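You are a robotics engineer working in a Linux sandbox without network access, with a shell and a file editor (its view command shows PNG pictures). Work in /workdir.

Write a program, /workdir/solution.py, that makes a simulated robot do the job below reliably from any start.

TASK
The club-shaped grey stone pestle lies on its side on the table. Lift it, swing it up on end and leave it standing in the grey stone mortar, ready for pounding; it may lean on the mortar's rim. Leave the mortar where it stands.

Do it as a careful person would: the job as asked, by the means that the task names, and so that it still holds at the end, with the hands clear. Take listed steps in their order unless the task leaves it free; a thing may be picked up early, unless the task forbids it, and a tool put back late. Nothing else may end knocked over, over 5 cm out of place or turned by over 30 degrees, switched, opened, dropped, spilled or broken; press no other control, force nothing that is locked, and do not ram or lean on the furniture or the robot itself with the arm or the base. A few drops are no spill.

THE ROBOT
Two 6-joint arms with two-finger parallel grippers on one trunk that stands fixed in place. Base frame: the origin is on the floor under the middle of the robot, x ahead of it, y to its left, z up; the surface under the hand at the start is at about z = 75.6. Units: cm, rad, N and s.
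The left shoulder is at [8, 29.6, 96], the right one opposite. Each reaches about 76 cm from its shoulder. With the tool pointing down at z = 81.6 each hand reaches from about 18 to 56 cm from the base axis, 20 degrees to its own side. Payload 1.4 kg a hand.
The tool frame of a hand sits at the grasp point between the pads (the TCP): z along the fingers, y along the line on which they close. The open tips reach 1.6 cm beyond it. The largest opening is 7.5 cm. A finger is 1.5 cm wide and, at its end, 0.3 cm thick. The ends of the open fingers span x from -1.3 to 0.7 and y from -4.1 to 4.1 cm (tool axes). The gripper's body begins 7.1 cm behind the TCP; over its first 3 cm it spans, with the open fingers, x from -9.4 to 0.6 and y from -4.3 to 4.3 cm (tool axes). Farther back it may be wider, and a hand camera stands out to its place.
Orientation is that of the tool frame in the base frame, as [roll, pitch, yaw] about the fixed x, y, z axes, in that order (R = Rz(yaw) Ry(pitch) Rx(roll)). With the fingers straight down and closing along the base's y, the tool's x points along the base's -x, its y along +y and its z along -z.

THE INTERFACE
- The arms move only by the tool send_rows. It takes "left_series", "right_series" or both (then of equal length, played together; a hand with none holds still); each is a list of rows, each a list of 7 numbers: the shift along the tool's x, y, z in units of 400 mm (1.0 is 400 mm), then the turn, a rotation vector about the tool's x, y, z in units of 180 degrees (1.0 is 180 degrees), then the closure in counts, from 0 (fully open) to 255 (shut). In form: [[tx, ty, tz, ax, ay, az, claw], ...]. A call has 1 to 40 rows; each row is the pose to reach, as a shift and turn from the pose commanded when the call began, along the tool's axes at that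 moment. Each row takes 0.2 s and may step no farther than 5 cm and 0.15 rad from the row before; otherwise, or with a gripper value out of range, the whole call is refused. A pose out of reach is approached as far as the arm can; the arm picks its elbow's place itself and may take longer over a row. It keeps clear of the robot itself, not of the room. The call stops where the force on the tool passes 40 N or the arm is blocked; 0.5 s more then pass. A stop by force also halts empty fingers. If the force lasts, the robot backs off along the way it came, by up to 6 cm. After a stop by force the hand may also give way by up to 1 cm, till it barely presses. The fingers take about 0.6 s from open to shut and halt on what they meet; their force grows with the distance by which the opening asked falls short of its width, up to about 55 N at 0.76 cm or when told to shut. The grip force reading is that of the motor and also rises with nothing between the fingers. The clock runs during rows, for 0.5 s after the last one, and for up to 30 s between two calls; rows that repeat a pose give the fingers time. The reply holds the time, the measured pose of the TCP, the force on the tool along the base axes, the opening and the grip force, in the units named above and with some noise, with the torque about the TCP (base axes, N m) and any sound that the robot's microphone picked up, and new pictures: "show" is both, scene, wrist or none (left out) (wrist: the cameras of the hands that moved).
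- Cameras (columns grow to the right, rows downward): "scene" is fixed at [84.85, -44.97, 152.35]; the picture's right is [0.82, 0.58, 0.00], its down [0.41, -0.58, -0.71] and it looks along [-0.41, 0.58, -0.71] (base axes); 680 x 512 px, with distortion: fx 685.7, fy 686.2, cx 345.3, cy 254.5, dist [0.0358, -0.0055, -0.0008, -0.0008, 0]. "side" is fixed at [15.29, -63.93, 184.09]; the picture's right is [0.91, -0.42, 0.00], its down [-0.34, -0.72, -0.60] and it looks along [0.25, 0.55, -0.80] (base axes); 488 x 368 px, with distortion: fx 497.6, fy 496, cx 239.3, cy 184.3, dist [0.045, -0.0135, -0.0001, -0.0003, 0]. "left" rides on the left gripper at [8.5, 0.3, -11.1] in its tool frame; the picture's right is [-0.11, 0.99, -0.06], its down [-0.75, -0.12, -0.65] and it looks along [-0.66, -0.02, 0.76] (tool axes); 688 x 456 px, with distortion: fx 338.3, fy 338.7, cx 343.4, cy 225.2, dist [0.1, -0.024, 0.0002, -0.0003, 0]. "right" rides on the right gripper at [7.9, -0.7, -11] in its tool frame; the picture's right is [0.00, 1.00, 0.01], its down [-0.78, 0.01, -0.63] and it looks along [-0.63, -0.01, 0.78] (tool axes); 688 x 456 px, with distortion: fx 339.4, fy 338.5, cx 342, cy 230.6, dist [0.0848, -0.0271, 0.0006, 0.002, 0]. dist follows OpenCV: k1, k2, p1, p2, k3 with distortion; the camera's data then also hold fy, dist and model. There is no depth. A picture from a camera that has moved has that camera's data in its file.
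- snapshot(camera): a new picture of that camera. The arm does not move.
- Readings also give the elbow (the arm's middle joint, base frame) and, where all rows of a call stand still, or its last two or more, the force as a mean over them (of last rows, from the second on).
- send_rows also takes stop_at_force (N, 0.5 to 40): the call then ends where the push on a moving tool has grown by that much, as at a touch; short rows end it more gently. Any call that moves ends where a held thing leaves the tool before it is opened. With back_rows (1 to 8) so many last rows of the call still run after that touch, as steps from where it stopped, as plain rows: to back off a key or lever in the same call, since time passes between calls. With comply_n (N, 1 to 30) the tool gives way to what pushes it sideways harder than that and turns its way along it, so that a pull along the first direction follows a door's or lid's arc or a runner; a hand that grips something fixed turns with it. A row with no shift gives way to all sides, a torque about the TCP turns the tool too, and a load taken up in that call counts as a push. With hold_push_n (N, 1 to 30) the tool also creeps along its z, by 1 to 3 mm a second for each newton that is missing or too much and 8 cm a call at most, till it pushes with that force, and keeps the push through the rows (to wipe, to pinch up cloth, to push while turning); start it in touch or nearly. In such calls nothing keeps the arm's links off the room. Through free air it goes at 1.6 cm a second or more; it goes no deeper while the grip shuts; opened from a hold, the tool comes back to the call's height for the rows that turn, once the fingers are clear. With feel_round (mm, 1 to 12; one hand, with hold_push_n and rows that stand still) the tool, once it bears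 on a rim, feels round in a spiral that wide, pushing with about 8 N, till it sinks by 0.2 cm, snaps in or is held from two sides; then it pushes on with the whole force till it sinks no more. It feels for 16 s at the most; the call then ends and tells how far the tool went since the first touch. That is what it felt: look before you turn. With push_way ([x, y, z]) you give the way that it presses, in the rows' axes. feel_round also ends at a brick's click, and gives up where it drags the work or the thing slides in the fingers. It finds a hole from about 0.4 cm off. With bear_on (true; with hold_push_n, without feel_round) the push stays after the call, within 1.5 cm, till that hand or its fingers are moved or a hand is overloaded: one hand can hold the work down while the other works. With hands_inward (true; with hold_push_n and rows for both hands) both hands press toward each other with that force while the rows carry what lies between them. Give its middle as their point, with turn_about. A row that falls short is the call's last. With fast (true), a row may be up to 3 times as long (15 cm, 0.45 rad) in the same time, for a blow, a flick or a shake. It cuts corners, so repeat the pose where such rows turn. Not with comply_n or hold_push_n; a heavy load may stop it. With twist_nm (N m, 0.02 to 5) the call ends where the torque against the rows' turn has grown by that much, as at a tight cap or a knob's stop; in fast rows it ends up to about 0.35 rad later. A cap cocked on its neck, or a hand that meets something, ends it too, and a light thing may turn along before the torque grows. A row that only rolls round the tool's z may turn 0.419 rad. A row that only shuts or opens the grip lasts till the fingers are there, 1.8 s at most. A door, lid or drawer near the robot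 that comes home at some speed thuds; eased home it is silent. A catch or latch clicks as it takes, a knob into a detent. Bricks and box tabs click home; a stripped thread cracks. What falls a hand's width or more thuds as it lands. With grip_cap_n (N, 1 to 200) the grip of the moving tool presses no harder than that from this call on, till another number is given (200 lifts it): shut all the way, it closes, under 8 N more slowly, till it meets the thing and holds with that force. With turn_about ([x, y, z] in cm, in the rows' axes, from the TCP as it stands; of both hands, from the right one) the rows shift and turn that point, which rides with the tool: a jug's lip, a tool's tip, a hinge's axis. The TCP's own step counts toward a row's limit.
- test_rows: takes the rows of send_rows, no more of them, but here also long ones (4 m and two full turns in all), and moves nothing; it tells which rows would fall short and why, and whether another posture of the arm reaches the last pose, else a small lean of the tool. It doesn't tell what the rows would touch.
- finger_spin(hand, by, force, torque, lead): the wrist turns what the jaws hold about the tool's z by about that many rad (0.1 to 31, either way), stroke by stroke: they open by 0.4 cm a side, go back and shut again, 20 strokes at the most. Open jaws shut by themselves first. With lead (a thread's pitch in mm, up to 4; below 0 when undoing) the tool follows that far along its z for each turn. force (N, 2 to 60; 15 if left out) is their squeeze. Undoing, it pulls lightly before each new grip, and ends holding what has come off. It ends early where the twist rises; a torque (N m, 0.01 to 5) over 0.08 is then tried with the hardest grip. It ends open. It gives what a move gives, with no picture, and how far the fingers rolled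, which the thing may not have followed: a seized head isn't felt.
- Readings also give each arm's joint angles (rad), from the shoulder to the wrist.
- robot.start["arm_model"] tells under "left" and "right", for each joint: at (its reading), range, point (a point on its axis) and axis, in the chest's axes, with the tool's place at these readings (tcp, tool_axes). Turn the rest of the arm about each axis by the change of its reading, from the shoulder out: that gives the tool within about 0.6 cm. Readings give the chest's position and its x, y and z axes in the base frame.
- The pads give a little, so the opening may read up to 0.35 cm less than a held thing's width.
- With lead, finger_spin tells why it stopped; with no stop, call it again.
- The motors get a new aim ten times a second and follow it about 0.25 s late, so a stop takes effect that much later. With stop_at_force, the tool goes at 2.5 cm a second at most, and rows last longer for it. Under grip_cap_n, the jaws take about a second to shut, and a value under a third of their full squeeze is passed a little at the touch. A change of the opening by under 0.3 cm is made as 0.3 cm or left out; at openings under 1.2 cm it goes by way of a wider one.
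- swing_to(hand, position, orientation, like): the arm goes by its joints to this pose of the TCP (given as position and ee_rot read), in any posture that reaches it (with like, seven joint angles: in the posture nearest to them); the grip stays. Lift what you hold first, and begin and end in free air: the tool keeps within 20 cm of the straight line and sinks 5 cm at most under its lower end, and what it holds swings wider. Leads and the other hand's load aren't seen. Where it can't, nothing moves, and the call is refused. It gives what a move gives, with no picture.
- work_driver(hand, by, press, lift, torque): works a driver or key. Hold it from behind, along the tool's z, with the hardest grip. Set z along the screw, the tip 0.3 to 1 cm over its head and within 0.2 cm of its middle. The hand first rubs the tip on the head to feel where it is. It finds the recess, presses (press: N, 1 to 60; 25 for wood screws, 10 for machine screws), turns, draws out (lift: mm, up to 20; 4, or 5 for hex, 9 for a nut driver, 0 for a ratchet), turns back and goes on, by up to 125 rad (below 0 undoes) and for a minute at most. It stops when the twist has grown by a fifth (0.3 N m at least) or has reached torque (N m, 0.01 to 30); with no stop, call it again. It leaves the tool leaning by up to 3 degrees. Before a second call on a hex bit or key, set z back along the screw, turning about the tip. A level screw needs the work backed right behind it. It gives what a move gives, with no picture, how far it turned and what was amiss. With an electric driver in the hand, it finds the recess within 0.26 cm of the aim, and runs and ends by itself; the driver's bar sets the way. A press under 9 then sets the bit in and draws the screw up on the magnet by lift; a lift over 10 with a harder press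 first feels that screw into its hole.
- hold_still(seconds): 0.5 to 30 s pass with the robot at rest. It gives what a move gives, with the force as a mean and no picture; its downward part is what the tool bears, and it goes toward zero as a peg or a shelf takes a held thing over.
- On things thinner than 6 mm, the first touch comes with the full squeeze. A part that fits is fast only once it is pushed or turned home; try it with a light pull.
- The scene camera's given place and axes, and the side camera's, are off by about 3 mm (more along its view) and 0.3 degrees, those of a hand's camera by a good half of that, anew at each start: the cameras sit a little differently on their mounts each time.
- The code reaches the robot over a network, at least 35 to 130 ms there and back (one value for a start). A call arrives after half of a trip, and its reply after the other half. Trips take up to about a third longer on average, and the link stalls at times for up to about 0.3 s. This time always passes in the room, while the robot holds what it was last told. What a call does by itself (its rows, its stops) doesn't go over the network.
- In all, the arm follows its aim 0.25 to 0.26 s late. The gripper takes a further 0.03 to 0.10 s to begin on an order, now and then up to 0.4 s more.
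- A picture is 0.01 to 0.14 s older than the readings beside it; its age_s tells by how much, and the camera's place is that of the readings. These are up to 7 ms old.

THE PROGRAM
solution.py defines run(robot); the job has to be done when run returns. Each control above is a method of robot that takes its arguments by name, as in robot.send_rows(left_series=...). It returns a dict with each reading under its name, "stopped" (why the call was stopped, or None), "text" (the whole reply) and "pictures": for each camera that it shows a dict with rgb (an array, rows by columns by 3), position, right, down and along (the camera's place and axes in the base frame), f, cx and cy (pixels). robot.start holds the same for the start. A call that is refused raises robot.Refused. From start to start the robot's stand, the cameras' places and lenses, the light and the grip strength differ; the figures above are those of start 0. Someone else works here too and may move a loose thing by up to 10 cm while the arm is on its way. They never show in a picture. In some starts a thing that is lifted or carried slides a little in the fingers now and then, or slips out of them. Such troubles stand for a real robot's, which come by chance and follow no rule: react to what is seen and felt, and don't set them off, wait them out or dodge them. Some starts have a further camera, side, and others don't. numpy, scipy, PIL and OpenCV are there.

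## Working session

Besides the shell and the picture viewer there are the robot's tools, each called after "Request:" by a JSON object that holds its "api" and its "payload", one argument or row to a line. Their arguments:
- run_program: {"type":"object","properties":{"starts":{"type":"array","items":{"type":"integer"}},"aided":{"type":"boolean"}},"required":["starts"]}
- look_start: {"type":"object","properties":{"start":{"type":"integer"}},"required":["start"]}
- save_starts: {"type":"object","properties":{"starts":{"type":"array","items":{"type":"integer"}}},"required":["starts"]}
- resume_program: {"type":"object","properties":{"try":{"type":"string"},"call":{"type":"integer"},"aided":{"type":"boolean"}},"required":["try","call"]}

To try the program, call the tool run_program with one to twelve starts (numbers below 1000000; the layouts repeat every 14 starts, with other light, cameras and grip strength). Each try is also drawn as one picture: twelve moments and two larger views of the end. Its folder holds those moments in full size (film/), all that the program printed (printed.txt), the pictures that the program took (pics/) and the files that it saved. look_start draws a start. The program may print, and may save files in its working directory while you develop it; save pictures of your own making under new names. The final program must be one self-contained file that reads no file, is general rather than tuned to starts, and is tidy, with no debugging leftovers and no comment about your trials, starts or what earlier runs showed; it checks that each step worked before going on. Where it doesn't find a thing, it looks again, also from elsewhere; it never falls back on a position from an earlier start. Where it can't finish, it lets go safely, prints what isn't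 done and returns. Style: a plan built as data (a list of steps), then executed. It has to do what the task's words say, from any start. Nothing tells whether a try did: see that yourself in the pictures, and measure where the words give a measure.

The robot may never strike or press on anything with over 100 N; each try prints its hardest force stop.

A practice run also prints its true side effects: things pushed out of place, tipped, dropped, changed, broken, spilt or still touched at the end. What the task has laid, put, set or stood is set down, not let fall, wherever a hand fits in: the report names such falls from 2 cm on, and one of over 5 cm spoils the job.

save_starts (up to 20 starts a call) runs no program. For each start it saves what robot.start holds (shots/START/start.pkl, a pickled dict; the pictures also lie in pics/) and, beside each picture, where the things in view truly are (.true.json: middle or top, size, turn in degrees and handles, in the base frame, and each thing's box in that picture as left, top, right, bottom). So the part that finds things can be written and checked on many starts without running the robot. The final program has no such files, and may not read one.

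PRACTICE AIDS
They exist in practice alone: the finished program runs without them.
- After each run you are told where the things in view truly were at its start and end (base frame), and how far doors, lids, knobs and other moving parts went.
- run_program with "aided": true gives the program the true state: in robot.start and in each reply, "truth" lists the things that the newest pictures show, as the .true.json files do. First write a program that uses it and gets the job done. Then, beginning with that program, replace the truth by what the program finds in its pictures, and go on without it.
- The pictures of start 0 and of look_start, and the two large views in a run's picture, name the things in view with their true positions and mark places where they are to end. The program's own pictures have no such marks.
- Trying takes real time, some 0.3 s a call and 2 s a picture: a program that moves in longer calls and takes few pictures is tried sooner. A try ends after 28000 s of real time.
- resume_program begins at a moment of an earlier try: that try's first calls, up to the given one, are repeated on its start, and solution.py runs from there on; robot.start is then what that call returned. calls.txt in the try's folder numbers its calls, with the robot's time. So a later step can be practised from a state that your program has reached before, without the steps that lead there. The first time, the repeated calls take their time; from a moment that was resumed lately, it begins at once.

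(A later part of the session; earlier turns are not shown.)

```bash
cd /workdir; wc -l solution.py; sed -n 1,420p solution.py
```

```text
1255 solution.py
"""Stand the pestle in the mortar, head down and leaning lightly on the rim.

The pestle is held by its handle, with the fingers slanting toward its head, so that the hand stays
above the mortar once the pestle is on end. Where that grip is out of reach, the pestle is first laid
down nearer. Each plan is a list of steps; after a step that fails, the robot looks again and plans anew.

Lengths are in cm and angles in rad. The pose of a thing is a vector of seven numbers: a point on its
axis (the pestle's middle, the mortar's foot), the axis (head to handle, foot to rim) and its relative
size. The pose of a tool is a 4 x 4 matrix. Most functions also take stacks of poses.
"""
import re
from collections import namedtuple

import cv2
import numpy as np
from scipy.spatial.transform import Rotation

UP = np.array([0.0, 0.0, 1.0])
HANDS = ("left", "right")
FIXED_CAMERAS = ("scene", "side")
NOMINAL_TABLE = 76.0
WORK_AREA = ((18.0, 90.0), (-55.0, 55.0))

# The pestle: places along its axis from the middle, the radius there, and the depth of its rounded ends.
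PESTLE_ALONG = np.array([-5.9, -4.25, -2.25, 0.0, 2.25, 4.25, 6.35])
PESTLE_RADIUS = np.array([1.98, 1.95, 1.76, 1.55, 1.35, 1.4, 1.47])
PESTLE_ENDS = np.array([1.85, 1.43])
HEAD, BALANCE, HANDLE = -5.9, -1.2, 3.0

# The mortar: rim and foot are rings (radius, height, half thickness); the outer wall is radius by height.
RIM = np.array([6.3, 8.45, 0.65])
FOOT = np.array([4.55, 0.5, 0.7])
WALL_HEIGHT = np.array([4.0, 5.0, 6.2, 7.5])
WALL_RADIUS = np.array([6.05, 6.45, 6.77, 6.96])
MORTAR_FLOOR = 2.35
# Its visible edges: the ring, angles from its nearest point, and the outer (1) or inner (-1) edge.
ARCS_FROM_ABOVE = ((RIM, np.linspace(1.25, 2 * np.pi - 1.25, 25), 1),
                   (RIM, np.linspace(0, 2 * np.pi, 40, endpoint=False), -1),
                   (FOOT, np.linspace(-1.2, 1.2, 12), 1))
ARCS_FROM_BELOW = ((RIM, np.linspace(-1.15, 1.15, 20), -1),)

SHUT = 255
FULL_OPENING = 7.5
GRASP_OPENING = 6.0
EMPTY_OPENING = 1.5             # fingers that shut farther hold no pestle
HANDLE_SLANT = np.radians(-25)  # of the fingers, from square to the pestle; below 0 is toward its head
LEAN = np.radians(18)           # of the pestle as it is put into the mortar
STEEPEST_HAND = np.radians(38)  # below level, at the mortar; a steeper hand has too little reach
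ENTRY_GAP = 2.6                 # between pestle and rim as it is lowered
SEAT_GAP = 0.9                  # the same before it is eased against the rim
RIM_PUSH = 9.0                  # N, read with the joints' friction, once the pestle touches the rim
MOST_LEAN = np.radians(35)      # of a pestle that counts as standing
CARRY_HEIGHT = 3.0
HOVER_HEIGHT = 4.5
LEVEL_HAND_ERROR = 3.5          # how much lower than it reads a loaded, level hand may be

# Qualities of a match between a shape and the pictures, from beyond doubt down to barely there.
SURE, FAIR, WEAK, FAINT = 0.55, 0.42, 0.35, 0.2
ROUNDS = 12


# ---------------------------------------------------------------- geometry

def dot(a, b):
    return np.einsum("...i,...i->...", a, b)


def length(vector):
    return np.sqrt(dot(vector, vector))


def unit(vector):
    return vector / np.maximum(length(vector), 1e-9)[..., None]


def across(vector, axis):
    """The part of a vector that is square to a unit axis."""
    return vector - dot(vector, axis)[..., None] * axis


def heading(angle):
    return np.stack([np.cos(angle), np.sin(angle), np.zeros_like(angle)], -1)


def angle_between(a, b):
    return np.arccos(np.clip(dot(unit(a), unit(b)), -1.0, 1.0))


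def grid(*values):
    """All combinations of the values, as one flat array for each argument."""
    return [column.ravel() for column in np.meshgrid(*values, indexing="ij")]


def box(xs, ys, zs):
    return np.stack(grid(xs, ys, zs), -1).astype(float)


def thing_pose(point, axis, size):
    point, axis = np.broadcast_arrays(point, axis)
    return np.concatenate([point, axis, np.full(point.shape[:-1] + (1,), size)], -1)


def parts(thing):
    """Point, axis and size of a thing, shaped to combine with a list of points."""
    return thing[..., None, :3], unit(thing[..., None, 3:6]), thing[..., None, 6:]


def tool_pose(position, axes):
    pose = np.zeros(np.broadcast_shapes(np.shape(position)[:-1], axes.shape[:-2]) + (4, 4))
    pose[..., :3, :3], pose[..., :3, 3], pose[..., 3, 3] = axes, position, 1.0
    return pose


def shifted(pose, shift):
    return tool_pose(pose[..., :3, 3] + shift, pose[..., :3, :3])


def transformed(pose, points):
    return points @ np.swapaxes(pose[..., :3, :3], -1, -2) + pose[..., None, :3, 3]


def carried(pose, thing):
    """The pose of a thing that is given in the axes of a tool."""
    return thing_pose(transformed(pose, thing[None, :3])[..., 0, :], pose[..., :3, :3] @ thing[3:6], thing[6])


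def turn_between(start, end):
    """The rotation vector from one tool pose to another, in the axes of the first."""
    return Rotation.from_matrix(start[:3, :3].T @ end[:3, :3]).as_rotvec()


def distance_between(start, end):
    """How far apart two tool poses are; a tenth of a rad counts as 1 cm."""
    return max(length(end[:3, 3] - start[:3, 3]), 10 * length(turn_between(start, end)))


def blend(start, end, shares):
    """Tool poses on the straight way from start to end."""
    turns = Rotation.from_rotvec(np.outer(shares, turn_between(start, end))).as_matrix()
    return tool_pose(start[:3, 3] + np.outer(shares, end[:3, 3] - start[:3, 3]), start[:3, :3] @ turns)


# ---------------------------------------------------------------- the two things

def pestle_outline(pestle, eye):
    """Points on the pestle's outline as seen from eye, and the surface normals there."""
    middle, axis, size = parts(pestle)
    shaft, arc = np.linspace(PESTLE_ALONG[0], PESTLE_ALONG[-1], 14), np.linspace(0, np.pi, 9)[1:-1]
    along = np.r_[shaft, shaft, np.repeat(shaft[[0, -1]], len(arc))][:, None]
    around = np.r_[np.repeat([0, np.pi], len(shaft)), -arc, arc][:, None]
    radius = np.interp(along, PESTLE_ALONG, PESTLE_RADIUS) * size
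    centre = middle + along * size * axis
    sight = unit(centre - eye)
    side = unit(np.cross(axis, sight))
    ahead = np.cross(sight, side)
    end_on = dot(sight, axis)[..., None] ** 2
    depth = np.sqrt((np.where(along < 0, *PESTLE_ENDS) * size) ** 2 * (1 - end_on) + radius ** 2 * end_on)
    points = centre + radius * np.cos(around) * side + depth * np.sin(around) * ahead
    return points, unit(depth * np.cos(around) * side + radius * np.sin(around) * ahead)


def mortar_outline(mortar, eye, arcs=ARCS_FROM_ABOVE):
    """Points on the edges of the mortar's wall and of arcs of its rings as seen from eye, and the normals there."""
    foot, axis, size = parts(mortar)
    near = unit(across(eye - foot, axis))
    side = np.cross(axis, near)
    points, normals = [], []
    for (radius, height, thickness), angles, outward in arcs:
        radial = np.cos(angles)[:, None] * near + np.sin(angles)[:, None] * side
        centre = foot + size * (radius * radial + height * axis)
        normals.append(outward * unit(np.cross(centre - eye, np.cross(axis, radial))))
        points.append(centre + size * thickness * normals[-1])
    height, radius = size * WALL_HEIGHT[:, None], size * WALL_RADIUS[:, None]
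    flare = np.gradient(WALL_RADIUS, WALL_HEIGHT)[:, None]
    eye_height, eye_distance = dot(eye - foot, axis)[..., None], dot(eye - foot, near)[..., None]
    cosine = np.clip((radius + flare * (eye_height - height)) / (eye_distance + 1e-6), -0.95, 0.95)
    for way in (-1, 1):
        radial = cosine * near + way * np.sqrt(1 - cosine ** 2) * side
        points.append(foot + radius * radial + height * axis)
        normals.append(unit(radial - flare * axis))
    return np.concatenate(points, -2), np.concatenate(normals, -2)


def hidden_by_mortar(mortar, points, eye):
    points, eye = (points - mortar[:3]) / mortar[6], (eye - mortar[:3]) / mortar[6]
    inside = length(points[..., :2]) < RIM[0]
    hidden = np.zeros(inside.shape, bool)
    for height, radius in zip(WALL_HEIGHT + RIM[2], WALL_RADIUS):
        share = (height - points[..., 2]) / np.maximum(eye[2] - points[..., 2], 1e-3)
        passing = length(points[..., :2] + share[..., None] * (eye - points)[..., :2])
        hidden |= (share > 0) & np.where(inside, passing > RIM[0] - RIM[2], passing < radius)
    return hidden


def lying_pestle(x, y, yaw, table, size):
    """The pose of a pestle that rests on both of its ends."""
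    head, handle = PESTLE_RADIUS[[0, -1]]
    middle = np.stack([x, y, np.full(np.shape(x), table + size * (head + handle) / 2)], -1)
    return thing_pose(middle, unit(heading(yaw) + UP * (handle - head) / np.ptp(PESTLE_ALONG)), size)


def leaning_pestle(mortar, toward, lean, gap, size):
    """The pose of a pestle with its head on the mortar's floor and its shaft a gap away from the rim."""
    up = mortar[3:6]
    toward = unit(across(toward, up))
    head_height = MORTAR_FLOOR * mortar[6] + PESTLE_ENDS[0] * size
    from_rim = RIM[2] * mortar[6] + np.interp(-1.0, PESTLE_ALONG, PESTLE_RADIUS) * size + gap
    head_out = RIM[0] * mortar[6] - (RIM[1] * mortar[6] - head_height) * np.tan(lean) - from_rim / np.cos(lean)
    axis = np.cos(lean) * up + np.sin(lean) * toward
    return thing_pose(mortar[:3] + head_height * up + head_out * toward - HEAD * size * axis, axis, size)


def pestle_points(pestle, along=PESTLE_ALONG):
    middle, axis, size = parts(pestle)
    return middle + np.reshape(along, (-1, 1)) * size * axis


def distance_from_mortar(mortar, points):
    """How far points are outside the mortar, taken as solid."""
    offset = points - mortar[:3]
    beside = length(offset[..., :2]) - mortar[6] * np.interp(offset[..., 2], WALL_HEIGHT, WALL_RADIUS)
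    above = offset[..., 2] - mortar[6] * (RIM[1] + RIM[2])
    return np.where(np.minimum(beside, above) > 0, np.hypot(beside, above), np.maximum(beside, above))


def pestle_room(mortar, pestle):
    return (distance_from_mortar(mortar, pestle_points(pestle)) - PESTLE_RADIUS).min(-1)


def lean_of(pestle):
    return angle_between(pestle[3:6], UP)


def head_of(pestle):
    return pestle_points(pestle, HEAD)[..., 0, :]


def in_mortar(mortar, pestle):
    return length(head_of(pestle)[:2] - mortar[:2]) < RIM[0] - RIM[2]


def rim_gap(mortar, pestle):
    """The least distance between the pestle and the mortar's rim."""
    along = np.linspace(PESTLE_ALONG[0], PESTLE_ALONG[-1], 50)
    offset, up = pestle_points(pestle, along) - mortar[:3], mortar[3:6]
    radius, height, thickness = RIM * mortar[6]
    distance = np.hypot(length(across(offset, up)) - radius, dot(offset, up) - height)
    return (distance - thickness - pestle[6] * np.interp(along, PESTLE_ALONG, PESTLE_RADIUS)).min()


def grip_at(along, slant, size, depth=0.0):
    """The pestle's pose in tool axes when it is held at a place along it, with the fingers at a slant
    and its axis a depth beyond the grasp point."""
    axis = np.stack([-np.cos(slant), np.zeros_like(slant), np.sin(slant)], -1)
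    outward = np.cross([0.0, 1.0, 0.0], axis)
    return thing_pose(np.expand_dims(depth, -1) * outward - np.expand_dims(along, -1) * size * axis, axis, size)


def grip_measures(grip):
    """The place along the pestle, the slant and the depth of a grip."""
    return -dot(grip[:3], grip[3:6]) / grip[6], np.arctan2(grip[5], -grip[3]), np.cross(grip[3:6], grip[:3])[1]


def tool_for(grip, pestle, facing=-UP):
    """The tool pose that has the pestle in this grip, with the fingers pointing as nearly as they can along facing."""
    def frame(thing, other):
        axis, other = np.broadcast_arrays(unit(thing[..., 3:6]), other)
        second = unit(across(other, axis))
        return np.stack([axis, second, np.cross(axis, second)], -1)

    axes = frame(pestle, facing) @ np.swapaxes(frame(grip, UP), -1, -2)
    return tool_pose(pestle[..., :3] - dot(axes, grip[..., None, :3]), axes)


# ---------------------------------------------------------------- seeing

def blurred(image, sigma):
    return cv2.GaussianBlur(image, (0, 0), sigma)


def sample(image, pixels):
    """Values of an image at an array of pixel places; zero outside it."""
    flat = np.clip(pixels, -9, 9999).astype(np.float32).reshape(-1, pixels.shape[-2], 2)
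    return cv2.remap(image, flat, None, cv2.INTER_LINEAR).reshape(pixels.shape[:-1] + image.shape[2:])


def sharp_edges(colour, grain):
    """Edge contrast and direction (as a doubled angle), without the soft edges of shadows and reflections."""
    dx, dy = (cv2.Sobel(colour, -1, *order, scale=grain / 8) for order in ((1, 0), (0, 1)))
    contrast = np.sqrt(dot(dx, dx) + dot(dy, dy))
    doubled = np.arctan2(2 * dot(dx, dy), dot(dx, dx) - dot(dy, dy))
    pixels = np.dstack(np.indices(contrast.shape)[::-1])
    step = 2 * grain * heading(doubled / 2)[..., :2]
    peak = np.maximum(contrast - (sample(contrast, pixels + step) + sample(contrast, pixels - step)) / 2, 0)
    return peak, heading(doubled)[..., :2]


class View:
    """A picture with its camera, its edges, and the part of it that the robot doesn't cover."""

    def __init__(self, picture, robot_hulls, grain=1.0):
        self.eye = np.array(picture["position"], float)
        self.axes = np.array([picture[name] for name in ("right", "down", "along")], float)
        self.focal = np.array([picture["f"], picture.get("fy", picture["f"])])
        self.centre = np.array([picture["cx"], picture["cy"]])
        self.distortion = picture.get("dist", np.zeros(5))
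        red, green, blue = np.moveaxis(np.log(blurred(np.float32(picture["rgb"]), 0.75 * grain) + 25), -1, 0)
        self.colour = np.dstack([(red + green + blue) / 3, 2 * (red - blue), 2 * green - red - blue])
        self.free = np.ones(red.shape, np.float32)
        for hull in robot_hulls:
            hull = hull[(hull - self.eye) @ self.axes[2] > 1.0]
            if len(hull) > 2:
                cv2.fillConvexPoly(self.free, cv2.convexHull(np.int32(self.project(hull))), 0)
        self.free = cv2.erode(self.free, np.ones((5, 5)))
        contrast, direction = sharp_edges(self.colour, grain)
        self.bold_lines = length(blurred(contrast[..., None] * direction, 3.0)) > 0.018
        strength = contrast / (0.5 * contrast + blurred(contrast, 4 * grain) + 0.005)
        self.edges = (strength * self.free)[..., None] * direction
        self.grain, self.spread_edges, self.stone = grain, {}, None

    def project(self, points):
        local = (points - self.eye) @ self.axes.T
        x, y = (local[..., i] / np.maximum(local[..., 2], 0.1) for i in (0, 1))
        k1, k2, p1, p2, k3 = self.distortion
        r2 = np.minimum(x * x + y * y, 2.0)
        gain = 1 + r2 * (k1 + r2 * (k2 + r2 * k3)) + 2 * np.clip(p1 * y + p2 * x, -0.01, 0.01)
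        return np.stack([x * gain + p2 * r2, y * gain + p1 * r2], -1) * self.focal + self.centre

    def at(self, image, points):
        return sample(image, self.project(points))

    def learn_stone(self, mortar):
        """Rate each pixel by how like the mortar's rim it is in this camera's colours."""
        rim = mortar[:3] + mortar[6] * (RIM[0] * heading(np.linspace(0, 2 * np.pi, 40)) + RIM[1] * UP)
        rim = rim[self.at(self.free, rim) > 0.99]
        if len(rim) > 8:
            difference = (self.colour - np.median(self.at(self.colour, rim), 0) + [0.15, 0, 0]) / [0.4, 0.22, 0.07]
            self.stone = np.float32(np.exp(-0.5 * dot(difference, difference)))

    def edge_support(self, points, normals, spread):
        """How well each outline point lies on an edge of its direction, give or take spread grains."""
        if spread not in self.spread_edges:
            ridges = blurred(self.edges, spread * self.grain) - blurred(self.edges, (2 * spread + 6) * self.grain)
            self.spread_edges[spread] = ridges * np.float32(np.hypot(1, spread / 2)) * self.free[..., None]
        pixels = self.project(points)
        nx, ny = np.moveaxis(unit(self.project(points + 0.1 * normals) - pixels), -1, 0)
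        edge = sample(self.spread_edges[spread], pixels)
        return edge[..., 0] * (nx * nx - ny * ny) + edge[..., 1] * 2 * nx * ny

    def colour_support(self, points, normals):
        """How much more like stone the picture is just inside each outline point than just outside."""
        if self.stone is None:
            return 0.0
        inner, outer = self.project(points - 0.7 * normals), self.project(points + 0.7 * normals)
        shown = sample(self.free, inner)
        return (sample(self.stone, inner) - sample(self.stone, outer) * sample(self.free, outer) - 0.2) * shown


class Match:
    """Compares poses of one shape with a set of views. A mortar, if given, may hide part of the shape."""

    def __init__(self, outline, views, mortar=None):
        self.outline, self.views, self.mortar = outline, views, mortar

    def shown(self, points, view):
        return True if self.mortar is None else ~hidden_by_mortar(self.mortar, points, view.eye)

    def score(self, poses, spread=1.0):
        total = np.zeros(poses.shape[:-1])
        for view in self.views:
            points, normals = self.outline(poses, view.eye)
            support = view.edge_support(points, normals, spread) + 0.6 * view.colour_support(points, normals)
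            total += (support * self.shown(points, view)).mean(-1)
        return total

    def share_seen(self, pose):
        """The share of the outline that can be seen, summed over the views."""
        outlines = [(view, self.outline(pose, view.eye)[0]) for view in self.views]
        return sum((view.at(view.free, points) * self.shown(points, view)).mean() for view, points in outlines)

    def quality(self, pose, spread=1.0):
        """The mean support of the outline where it can be seen; low if little of it can."""
        return self.score(pose, spread) / max(self.share_seen(pose), 0.4)

    def refine(self, guess, freedom, spreads=(3.0, 2.0, 1.0), count=300):
        """The best pose near a guess. Each row of freedom is one likely deviation from it."""
        random = np.random.default_rng(0)
        mean, scatter = np.zeros(len(freedom)), np.eye(len(freedom))
        for spread in np.repeat(spreads, 5):
            tried = random.multivariate_normal(mean, scatter, count)
            value = self.score(guess + tried @ freedom, spread) - 0.004 * dot(tried, tried)
            best = tried[np.argsort(-value)[:count // 7]]
            scatter = 0.25 * scatter + 0.75 * (best - mean).T @ (best - mean) / len(best)
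            mean = best.mean(0)
        pose = guess + mean @ freedom
        return thing_pose(pose[:3], unit(pose[3:6]), pose[6])

    def search(self, poses, freedom, keep, apart=3.0):
        """The best few distinct poses out of many, refined, the best first."""
        value = np.concatenate([self.score(poses[i:i + 1000], 3.0) for i in range(0, len(poses), 1000)])
        found = []
        while len(found) < keep and np.isfinite(value).any():
            best = poses[np.argmax(value)]
            found.append(self.refine(best, freedom, (2.0, 1.0), 140))
            value[(length(poses[:, :3] - best[:3]) < apart) & (dot(poses[:, 3:6], best[3:6]) > 0.9)] = -np.inf
        return sorted(found, key=self.score, reverse=True)


def freedom(shift=0.0, rise=0.0, turn=0.0, tip=0.0, size=0.0):
    """Likely deviations of a thing's pose; shift and turn are level, rise and tip are vertical."""
    spread = np.array([shift, shift, rise, turn, turn, tip, size])
    return np.diag(spread)[spread > 0]


def tilting_freedom(height):
    """Likely deviations of an upright thing that shifts, and tilts about a point at this height on its axis."""
    return np.r_[freedom(0.5, 0.3), 0.06 * thing_pose(-height * np.eye(3)[:2], np.eye(3)[:2], 0.0)]


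def find_mortar(views, table, table_doubt):
```

```bash
cd /workdir; sed -n 420,840p solution.py
```

```text
def find_mortar(views, table, table_doubt):
    """The mortar's pose, or None. Each camera's small mounting error is taken out, with the mortar as its mark."""
    match = Match(mortar_outline, views)
    x, y, z = grid(*(np.arange(*span, 1.0) for span in WORK_AREA), table + table_doubt * np.array([-1, 0, 1]))
    rough = match.search(thing_pose(np.stack([x, y, z], -1), UP, 1.0), freedom(0.7, table_doubt, size=0.04), 3)[0]
    weights, pull, sightings = np.diag([1e-6, 1e-6, table_doubt ** -2]), UP * table / table_doubt ** 2, []
    for view in views:
        alone = Match(mortar_outline, [view])
        seen = alone.refine(rough, freedom(0.7, size=0.03))
        if alone.score(seen) > 0.25:
            square_to_sight = across(np.eye(3), unit(seen[:3] - view.eye)) / 0.4 ** 2
            weights, pull = weights + square_to_sight, pull + square_to_sight @ seen[:3]
            sightings.append((view, seen, alone.quality(seen)))
    if not any(quality > FAIR for _, _, quality in sightings):
        return None
    foot, sizes = np.linalg.solve(weights, pull), []
    for view, seen, _ in sightings:
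        sizes.append(seen[6] * length(foot - view.eye) / length(seen[:3] - view.eye))
        view.eye = view.eye + across(foot - seen[:3], unit(seen[:3] - view.eye))
    return thing_pose(foot, UP, np.mean(sizes))


def find_mortar_near(view, expected, pestle):
    """The mortar under the pestle's head in a hand's close view, and the quality of the match."""
    shifts = np.arange(-2.4, 2.5, 0.3)
    foot = np.r_[expected[:2], head_of(pestle)[2] - PESTLE_ENDS[0] - MORTAR_FLOOR]
    arcs = ARCS_FROM_ABOVE if view.eye[2] > foot[2] + RIM[1] + 2.0 else ARCS_FROM_BELOW
    match = Match(lambda mortar, eye: mortar_outline(mortar, eye, arcs), [view])
    poses = thing_pose(foot + box(shifts, shifts, shifts), expected[3:6], expected[6])
    found = match.search(poses, tilting_freedom(RIM[1] * expected[6]), 12, 0.8)
    pose = max(found, key=lambda pose: match.score(pose) - 0.01 * length(pose[:3] - foot) ** 2)
    return pose, match.quality(pose)


def find_lying_pestles(views, mortar):
    """Poses in which the pestle may lie on the table, each with the quality of its match."""
    for view in views:
        view.learn_stone(mortar)
    match = Match(pestle_outline, views, mortar)
    x, y, yaw = grid(*(np.arange(*span, 1.25) for span in WORK_AREA), np.arange(24) * np.pi / 12)
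    poses = lying_pestle(x, y, yaw, mortar[2], 1.0)
    poses = poses[length(poses[:, :2] - mortar[:2]) > FOOT[0] + 1.5]
    found = []
    for pose in match.search(poses, freedom(0.7, 0.1, 0.12, size=0.03), 10):
        reverse = lying_pestle(*pose[:2], np.arctan2(-pose[4], -pose[3]), mortar[2], 1.0)
        pose = max(pose, match.refine(reverse, freedom(0.4, 0.1, 0.04, size=0.03), (2.0, 1.0), 140), key=match.score)
        # A table's edge or a skirting board goes on matching beyond the ends, a pestle doesn't.
        beyond = match.score(thing_pose(pose[:3] + np.outer([-14, 14], pose[3:6]), pose[3:6], pose[6]), 3.0)
        found.append(((match.score(pose) - max(beyond.max(), 0.0)) / len(views), pose))
    return found


def find_pestle_near(view, expected, mortar):
    """The lying pestle in a hand's close view, either way round, and the quality of the match."""
    match = Match(pestle_outline, [view], mortar)
    shifts, turns = np.arange(-5.0, 5.1, 0.5), np.arange(-0.3, 0.31, 0.1)
    x, y, rise, turn = grid(shifts, shifts, [-1.0, 0.0, 1.0], np.r_[turns, turns + np.pi])
    axes = heading(np.arctan2(expected[4], expected[3]) + turn) + UP * expected[5]
    poses = thing_pose(expected[:3] + np.stack([x, y, rise], -1), axes, expected[6])
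    pose = match.search(poses, freedom(0.5, 0.6, 0.06, 0.05, 0.015), 4)[0]
    return pose, match.quality(pose)


def find_held_pestle(view, tool, held):
    """The pestle's pose in the axes of the tool that holds it, and the quality of the match.

    The camera tells well how far the pestle has slid along its axis, but not its slant or its depth
    between the fingers. Those are changed only where that makes a clearly better match.
    """
    match = Match(pestle_outline, [view])
    along, slant, depth = grip_measures(held)

    def best_of(slides, pivots, sinks, looseness):
        grips = grip_at(along + slides, slant + pivots, held[6], depth + sinks)
        poses = np.array([carried(tool, grip) for grip in grips])
        guess = poses[np.argmax(match.score(poses, 3.0) - 0.01 * abs(slides) - 0.05 * abs(pivots) - 0.03 * abs(sinks))]
        axis, closing = guess[3:6], tool[:3, 1]
        pivot = thing_pose(np.cross(closing, guess[:3] - tool[:3, 3]), np.cross(closing, axis), 0.0)
        return match.refine(guess, np.array([
            thing_pose(0.4 * axis, 0.0, 0.0), thing_pose(0.2 * closing, 0.0, 0.0), thing_pose(0.0, 0.03 * closing, 0.0),
            thing_pose(0.3 * looseness * np.cross(axis, closing), 0.0, 0.0), 0.1 * looseness * pivot]))

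    slides = np.arange(-3.0, 3.1, 0.5)
    slid = best_of(*grid(slides, 0.0, 0.0), 0.0)
    turned = best_of(*grid(slides, np.radians(np.arange(-25, 26, 5)), [-0.8, 0.0, 0.8]), 1.0)
    pose = turned if match.quality(turned, 2.0) > max(FAIR, 1.3 * match.quality(slid, 2.0)) else slid
    return carried(np.linalg.inv(tool), pose), match.quality(pose, 2.0)


def find_standing_pestle(views, mortar):
    """The pestle as it rests in the mortar on its head, and the quality of the match."""
    for view in views:
        view.learn_stone(mortar)
    match = Match(pestle_outline, views, mortar)
    found = []
    for leans in np.radians(np.arange(16, 56, 3)).reshape(2, -1):
        toward, lean = grid(np.radians(np.arange(0, 360, 6)), leans)
        poses = leaning_pestle(mortar, heading(toward), lean[:, None], 0.2, 1.0)
        found += match.search(poses, freedom(0.2, 0.12, 0.02, 0.02, 0.01), 2)
    # Seen end on, all leans look alike; the steeper one is preferred then.
    pose = max(found, key=lambda pose: match.score(pose) - 0.15 * lean_of(pose))
    return pose, match.quality(pose)


class BareTable:
    """How far each place on the table is from other things and from the table's edge."""

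    CELL = 0.25

    def __init__(self, views, mortar, pestle):
        xs, ys = (np.arange(*span, self.CELL) for span in WORK_AREA)
        places = box(xs, ys, [mortar[2]]).reshape(len(xs), len(ys), 3)
        offset = places - pestle[:3]
        at_pestle = length(offset - np.clip(dot(offset, pestle[3:6]), -6, 6)[..., None] * pestle[3:6]) < 6.5
        taken = np.zeros(at_pestle.shape, bool)
        for view in views:
            edges = view.bold_lines * cv2.erode(view.free, np.ones((17, 17)))
            at_mortar = cv2.dilate(np.uint8(hidden_by_mortar(mortar, places, view.eye)
                                            | (length(places - mortar[:3]) < RIM[0])), np.ones((15, 15)))
            taken |= (view.at(edges, places) > 0.5) & (at_mortar == 0) & ~at_pestle
        self.distance = self.CELL * cv2.distanceTransform(np.uint8(~taken), cv2.DIST_L2, 5)

    def room(self, points):
        return sample(self.distance, (points[..., :2] - np.array(WORK_AREA)[:, 0])[..., ::-1] / self.CELL)


# ---------------------------------------------------------------- the arms

def hand_hulls(opening):
    """Corner points of the two fingers and the gripper's body, in tool axes."""
    finger = np.r_[box([-1.2, 0.7], [0, 0.3], [1.6]), box([-3.0, 0.9], [0, 2.7], [-5.5])] + [0, opening / 2, 0]
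    return [finger, finger * [1, -1, 1], box([-9.4, 0.6], [-5.0, 5.0], [-6.0, -10.0])]


class Kinematics:
    """Joint angles of one arm for tool poses, with the measures taken from the robot's arm model."""

    JOINTS = [0, 1, 3, 4, 5, 6]

    def __init__(self, model, chest):
        points, axes = np.array(model["point"]) + chest, np.array(model["axis"])
        pose = tool_pose(np.array(model["tcp"]) + chest, np.array(model["tool_axes"]).T)
        wrist = points[6] + axes[6] * dot(points[5] - points[6], axes[6])
        self.base = np.r_[points[0, :2], points[1, 2]]
        self.wrist = (wrist - pose[:3, 3]) @ pose[:3, :3]
        self.links = length(np.diff([self.base, points[1], points[3], points[4], wrist], axis=0))
        angles = self.solve(pose)[0]
        hinge = np.cross(UP, heading(angles[0]))
        own_axes = [UP, hinge, hinge, hinge, np.cross(wrist - points[4], hinge), pose[:3, 2]]
        signs = np.sign(dot(axes[self.JOINTS], np.array(own_axes)))
        travel = np.array(model["range"])[self.JOINTS].T - np.array(model["at"])[self.JOINTS]
        self.limits = np.sort(angles + signs * travel, axis=0)

    def solve(self, pose):
        """The six angles, the reach that is left, and the places of shoulder, elbow, forearm's end and wrist."""
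        offset, upper, fore, last = self.links
        wrist = pose[..., :3, 3] + pose[..., :3, :3] @ self.wrist
        yaw = np.arctan2(wrist[..., 1] - self.base[1], wrist[..., 0] - self.base[0])
        out, x, z = heading(yaw), pose[..., :3, 0], pose[..., :3, 2]
        hinge = np.cross(UP, out)
        link = unit(across(z, hinge))
        shoulder, end = self.base + offset * out, wrist - last * link
        span = length(end - shoulder)
        dip, pitch = (np.arctan2(-v[..., 2], dot(v, out)) for v in (end - shoulder, link))
        first = dip - np.arccos(np.clip((upper ** 2 + span ** 2 - fore ** 2) / (2 * upper * span), -1, 1))
        second = dip + np.arccos(np.clip((fore ** 2 + span ** 2 - upper ** 2) / (2 * fore * span), -1, 1))
        unrolled = np.cross(hinge, link)
        roll = np.arctan2(dot(x, np.cross(z, unrolled)), dot(x, unrolled))
        sideways = np.arcsin(np.clip(dot(z, hinge), -1, 1))
        elbow = shoulder + upper * (np.cos(first)[..., None] * out - np.sin(first)[..., None] * UP)
        angles = np.stack([yaw, first, second - first, pitch - second, sideways, roll], -1)
        return angles, upper + fore - span, np.stack([shoulder, elbow, end, wrist], -2)

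    def within_reach(self, poses, margin=0.3):
        """The poses, drawn in toward the shoulder where the arm would have to be longer."""
        _, reach, joints = self.solve(poses)
        return shifted(poses, np.minimum(reach - margin, 0)[..., None] * unit(joints[..., 2, :] - joints[..., 0, :]))

    def spare(self, pose):
        """How far a pose is within reach, in cm; a tenth of a rad before a joint's stop counts as 1 cm."""
        angles, reach, _ = self.solve(pose)
        return np.minimum(reach, 10 * np.minimum(angles - self.limits[0], self.limits[1] - angles).min(-1))


class StepFailed(Exception):
    """A step didn't have the effect that the plan counts on."""


class Misjudged(StepFailed):
    """A close look shows that the pestle lies otherwise than the plan has it."""


class Arm:
    """One soft arm. It comes to rest off its aim, so each move shifts the aim by what the tool has yet to go."""

    def __init__(self, robot, name):
        self.robot, self.name = robot, name
        self.kinematics = Kinematics(robot.start["arm_model"][name], np.array(robot.start["chest position"]))
        self.read(robot.start)
        self.aim, self.closure = self.pose, 0
        picture = robot.start["pictures"].get(name) or robot.snapshot(camera=name)["pictures"][name]
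        self.camera = (picture["position"] - self.pose[:3, 3]) @ self.pose[:3, :3]

    def read(self, reply):
        axes = Rotation.from_euler("xyz", reply[f"{self.name}_ee_rot"]).as_matrix()
        self.pose = tool_pose(np.array(reply[f"{self.name}_position"]), axes)
        self.opening, self.force = reply[f"{self.name}_gripper_width"], np.array(reply[f"{self.name}_force"])

    def send(self, aims, closures):
        for first in range(0, len(aims), 40):
            rows = [[*(aim[:3, 3] - self.aim[:3, 3]) @ self.aim[:3, :3] / 40, *turn_between(self.aim, aim) / np.pi]
                    for aim in aims[first:first + 40]]
            series = [[*map(float, row), int(closure)] for row, closure in zip(rows, closures[first:])]
            reply = self.robot.send_rows(**{f"{self.name}_series": series})
            self.read(reply)
            if reply["stopped"]:
                self.aim = self.pose
                raise StepFailed(reply["stopped"])
            fell_short = re.search(r"out of reach[^:]*: rows? (\d+)", reply["text"])
            self.aim = aims[first + (int(fell_short[1]) if fell_short else len(rows)) - 1]
            if fell_short:
                raise StepFailed(f"the {self.name} arm is at the end of its reach")

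    def move(self, goal, pace=1.0):
        """One smooth, straight move."""
        lead = self.aim[:3, 3] - self.pose[:3, 3]
        if length(lead) > 8.0:
            self.relax()
            raise StepFailed(f"the {self.name} hand is held back")
        end = tool_pose(goal[:3, 3] + lead, goal[:3, :3] @ self.pose[:3, :3].T @ self.aim[:3, :3])
        rows = max(length(end[:3, 3] - self.aim[:3, 3]) / 2.0, length(turn_between(self.aim, end)) / 0.08) / pace
        time = np.linspace(0, 1, int(rows) + 4)[1:]
        aims = self.kinematics.within_reach(blend(self.aim, end, time * time * (3 - 2 * time)))
        self.send(aims, [self.closure] * len(aims))

    def settle(self, goal, tolerance=0.3, pace=1.0):
        """Move, and correct until the tool is there."""
        for _ in range(6):
            self.move(goal, pace)
            error = distance_between(self.pose, goal)
            if error < tolerance:
                return
        if error > tolerance + 0.8:
            raise StepFailed(f"the {self.name} hand stays {error:.1f} cm off its goal")

    def touch_down(self, goal, leeway, press):
        """Sink in short steps until the tool is borne up, which has to be at goal's height, give or take leeway.
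        It then stays a distance press above its aim, whereas a hanging load keeps it below."""
        stalled = False
        while self.pose[2, 3] - self.aim[2, 3] < press + (0.0 if stalled else 0.7):
            height = self.pose[2, 3]
            if height < goal[2, 3] - leeway:
                raise StepFailed(f"the {self.name} hand met nothing on its way down")
            self.move(tool_pose(np.r_[(self.pose if stalled else goal)[:2, 3], height - 0.4], goal[:3, :3]))
            stalled = height - self.pose[2, 3] < 0.12
        self.relax()
        if self.pose[2, 3] > goal[2, 3] + leeway:
            raise StepFailed(f"the {self.name} hand met something too early on its way down")

    def relax(self):
        """Bring the aim to where the tool is, so that it neither presses nor springs when the fingers open."""
        rows = 3 + int(distance_between(self.aim, self.pose) / 0.3)
        self.send(blend(self.aim, self.pose, np.linspace(0, 1, rows + 1)[1:]), [self.closure] * rows)

    def set_fingers(self, opening, rows=3):
        closures = np.clip(SHUT * (1 - np.linspace(self.opening, opening, rows) / FULL_OPENING), 0, SHUT)
        self.closure = int(closures[-1])
        self.send([self.aim] * (rows + 2), [*closures, self.closure, self.closure])

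    def hulls(self, own_camera):
        """Point sets whose convex hulls cover the arm; for its own camera, the hand alone."""
        hulls = [transformed(self.pose, hull) for hull in hand_hulls(self.opening)]
        if own_camera:
            return hulls
        shoulder, elbow, end, wrist = self.kinematics.solve(self.pose)[2]
        palm, camera = transformed(self.pose, np.array([self.kinematics.wrist + 5.5 * UP, 1.08 * self.camera]))
        motor = wrist + 7 * unit(np.cross(wrist - end, np.cross(UP, shoulder - self.kinematics.base)))
        ball = unit(box(*[[-1, 0, 1]] * 3))
        links = [(shoulder, elbow, 5), (elbow, end, 5), (end, wrist, 4.5), (wrist, motor, 4.5), (wrist, palm, 4.5),
                 (palm, camera, 1.7)]
        return hulls + [np.r_[a + radius * ball, b + radius * ball] for a, b, radius in links]

    def clearance(self, poses, mortar, opening=GRASP_OPENING):
        """The least distance of the hand from the mortar and, but for the fingertips, from the table."""
        fingers = np.concatenate(hand_hulls(opening)[:2])
        body = box([-9.4, -4.4, 0.6], [-5.0, 0.0, 5.0], [-6.5])
        points = transformed(poses, np.r_[fingers, body, [1.08 * self.camera, self.kinematics.wrist]])
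        radii = np.r_[np.zeros(len(fingers) + len(body)), 2.4, 8.0]
        above = (points[..., 2] - mortar[2] - radii)[..., len(fingers):]
        return np.minimum(above.min(-1), (distance_from_mortar(mortar, points) - radii).min(-1))


# ---------------------------------------------------------------- what the robot knows

class World:
    """The arms, and the mortar and the pestle as they were last seen or felt."""

    def __init__(self, robot):
        self.robot = robot
        self.arms = [Arm(robot, name) for name in HANDS]
        self.cameras = [name for name in FIXED_CAMERAS if name in robot.start["pictures"]]
        self.table, self.table_doubt = NOMINAL_TABLE, 0.7
        self.mortar = self.pestle = self.bare_table = None
        self.holder = self.grip = None
        self.was_over_mortar = False
        self.way_back = []     # tool poses that the held pestle has passed since it left the table
        self.false_leads = []  # places where a close look showed no pestle

    def view(self, camera, grain=1.0):
        picture = self.robot.snapshot(camera=camera)["pictures"][camera]
        return View(picture, [hull for arm in self.arms for hull in arm.hulls(camera == arm.name)], grain)

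    def close_view(self, arm):
        return self.view(arm.name, 1.6)

    def fixed_views(self):
        return [self.view(camera) for camera in self.cameras]

    def toward_mortar(self, arm):
        return unit(across(self.mortar[:3] - arm.kinematics.base, UP))


# ---------------------------------------------------------------- choosing grips, places and ways

def shortfall(value, wanted):
    return np.maximum(wanted - value, 0.0)


def cost_of(strain):
    """A strain is zero where there is reach and room to spare, and over one where a move can't be made."""
    return 25 * strain ** 2 + np.where(strain > 1, np.inf, 0)


def cheapest(options):
    """The best of some options, each of which begins with its cost."""
    cost, *choice = min(options, key=lambda option: option[0])
    if not np.isfinite(cost):
        raise StepFailed("the pestle or the mortar is out of reach")
    return choice


def hand_down(position, yaw, slant=0.0):
    return tool_for(grip_at(0.0, slant, 1.0), thing_pose(position, heading(yaw), 1.0))


def look_pose(arm, pestle, grasp):
    """Where the hand's camera looks down on the whole pestle before a grasp."""
    ahead = -unit(across(grasp[:3, 0], UP))
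    slant = min(np.arcsin(dot(grasp[:3, 2], ahead)), 0.17)
    pose = tool_for(grip_at(1.5, slant, 1.0), thing_pose(pestle[:3], ahead, 1.0), grasp[:3, 2])
    return arm.kinematics.within_reach(shifted(pose, 11.0 * pose[:3, :3] @ unit(arm.camera)), 1.0)


def grasp_strain(world, arm, grasp):
    spare = np.minimum(arm.kinematics.spare(grasp), arm.kinematics.spare(shifted(grasp, HOVER_HEIGHT * UP)))
    room = np.minimum(*(arm.clearance(shifted(grasp, rise * UP), world.mortar) for rise in (0.0, HOVER_HEIGHT)))
    return np.maximum(shortfall(spare, 2.5) / 2.0, shortfall(room, 2.5) / 2.4)


def choose_grasp(world, arm, grip, pestle):
    """The tool pose for a grip on the lying pestle, and its strain. The hand tilts sideways only where it must."""
    tilts = np.radians(np.arange(-24, 25, 4))
    grasps = tool_for(grip[..., None, :], pestle, np.outer(np.tan(tilts), np.cross(UP, pestle[3:6])) - UP)
    strain = np.maximum(grasp_strain(world, arm, grasps), 1.3 * np.sqrt(abs(tilts)))
    return np.take_along_axis(grasps, strain.argmin(-1)[..., None, None, None], -3)[..., 0, :, :], strain.min(-1)


def standing_tool(mortar, facing, grip, gap):
    """The tool pose that has the pestle on the mortar's floor and a gap from its rim, leaning toward the hand."""
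    lean = max(LEAN, -grip_measures(grip)[1] - STEEPEST_HAND)
    return tool_for(grip, leaning_pestle(mortar, -facing, lean, gap, grip[6]), facing)


def entry_tool(world, arm, grip, rise):
    return shifted(standing_tool(world.mortar, world.toward_mortar(arm), grip, ENTRY_GAP), rise * UP)


def over_mortar(world, arm, grip):
    depth = (RIM[1] + RIM[2] - MORTAR_FLOOR) * world.mortar[6]
    return entry_tool(world, arm, grip, depth + LEVEL_HAND_ERROR + 2.0)


def standing_strain(world, arm, grip):
    poses = np.array([over_mortar(world, arm, grip), entry_tool(world, arm, grip, 0.0)])
    return max(shortfall(arm.kinematics.spare(poses).min(), 3.0) / 2.7,
               shortfall(arm.clearance(poses, world.mortar).min(), 1.5) / 1.4)


def choose_swing(world, arm, grip, start):
    """Tool poses that turn the pestle on end about its head, which drifts to where there is room; and their strain."""
    shares = np.array([0.25, 0.5, 0.75, 1.0])
    turned = blend(start, entry_tool(world, arm, grip, 0.0), shares)
    drifts = box(np.arange(-12.0, 13.0, 2.0), np.arange(-12.0, 13.0, 2.0), [0.0])
    heads = head_of(carried(start, grip)) + drifts[:, None] * shares[:, None]
    heads[..., 2] = world.table + PESTLE_RADIUS[0] + CARRY_HEIGHT + shares * (LEVEL_HAND_ERROR - 1.0)
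    swings = shifted(turned, heads - head_of(carried(turned, grip)))
    room = np.minimum(arm.clearance(swings, world.mortar), pestle_room(world.mortar, carried(swings, grip)))
    strain = np.maximum(shortfall(arm.kinematics.spare(swings), 3.0) / 2.7, shortfall(room, 4.5) / 3.0).max(-1)
    best = np.argmin(cost_of(strain) + 0.5 * length(drifts))
    return swings[best], strain[best]


def handle_strain(world, arm, pestle):
    """The strain of taking the pestle by its handle where it lies, and standing it in the mortar."""
    grip = grip_at(HANDLE, HANDLE_SLANT, pestle[6])
    grasp, strain = choose_grasp(world, arm, grip, pestle)
    return max(strain, standing_strain(world, arm, grip), choose_swing(world, arm, grip, grasp)[1])


def choose_fetch(world):
    """How to lay the pestle down so that its handle can be gripped: arm, grip, place, and the arm that goes on."""
    pestle, size = world.pestle, world.pestle[6]
    handle = grip_at(HANDLE, HANDLE_SLANT, size)
    x, y, yaw = grid(np.arange(34.0, 62.0, 1.5), np.arange(-33.0, 34.0, 1.5), np.radians(np.arange(0, 360, 10)))
    places = lying_pestle(x, y, yaw, world.mortar[2], size)
    place_cost = (length(places[:, :2] - pestle[:2]) + 3 * angle_between(places[:, 3:6], pestle[3:6])
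                  + 3 * shortfall(world.bare_table.room(pestle_points(places)).min(-1), 11.0)
                  + 3 * shortfall(pestle_room(world.mortar, places), 7.0))
    go_on = {arm: 3 * cost_of(grasp_strain(world, arm, tool_for(handle, places)))
             + cost_of(standing_strain(world, arm, handle)) for arm in world.arms}
    options = []
```

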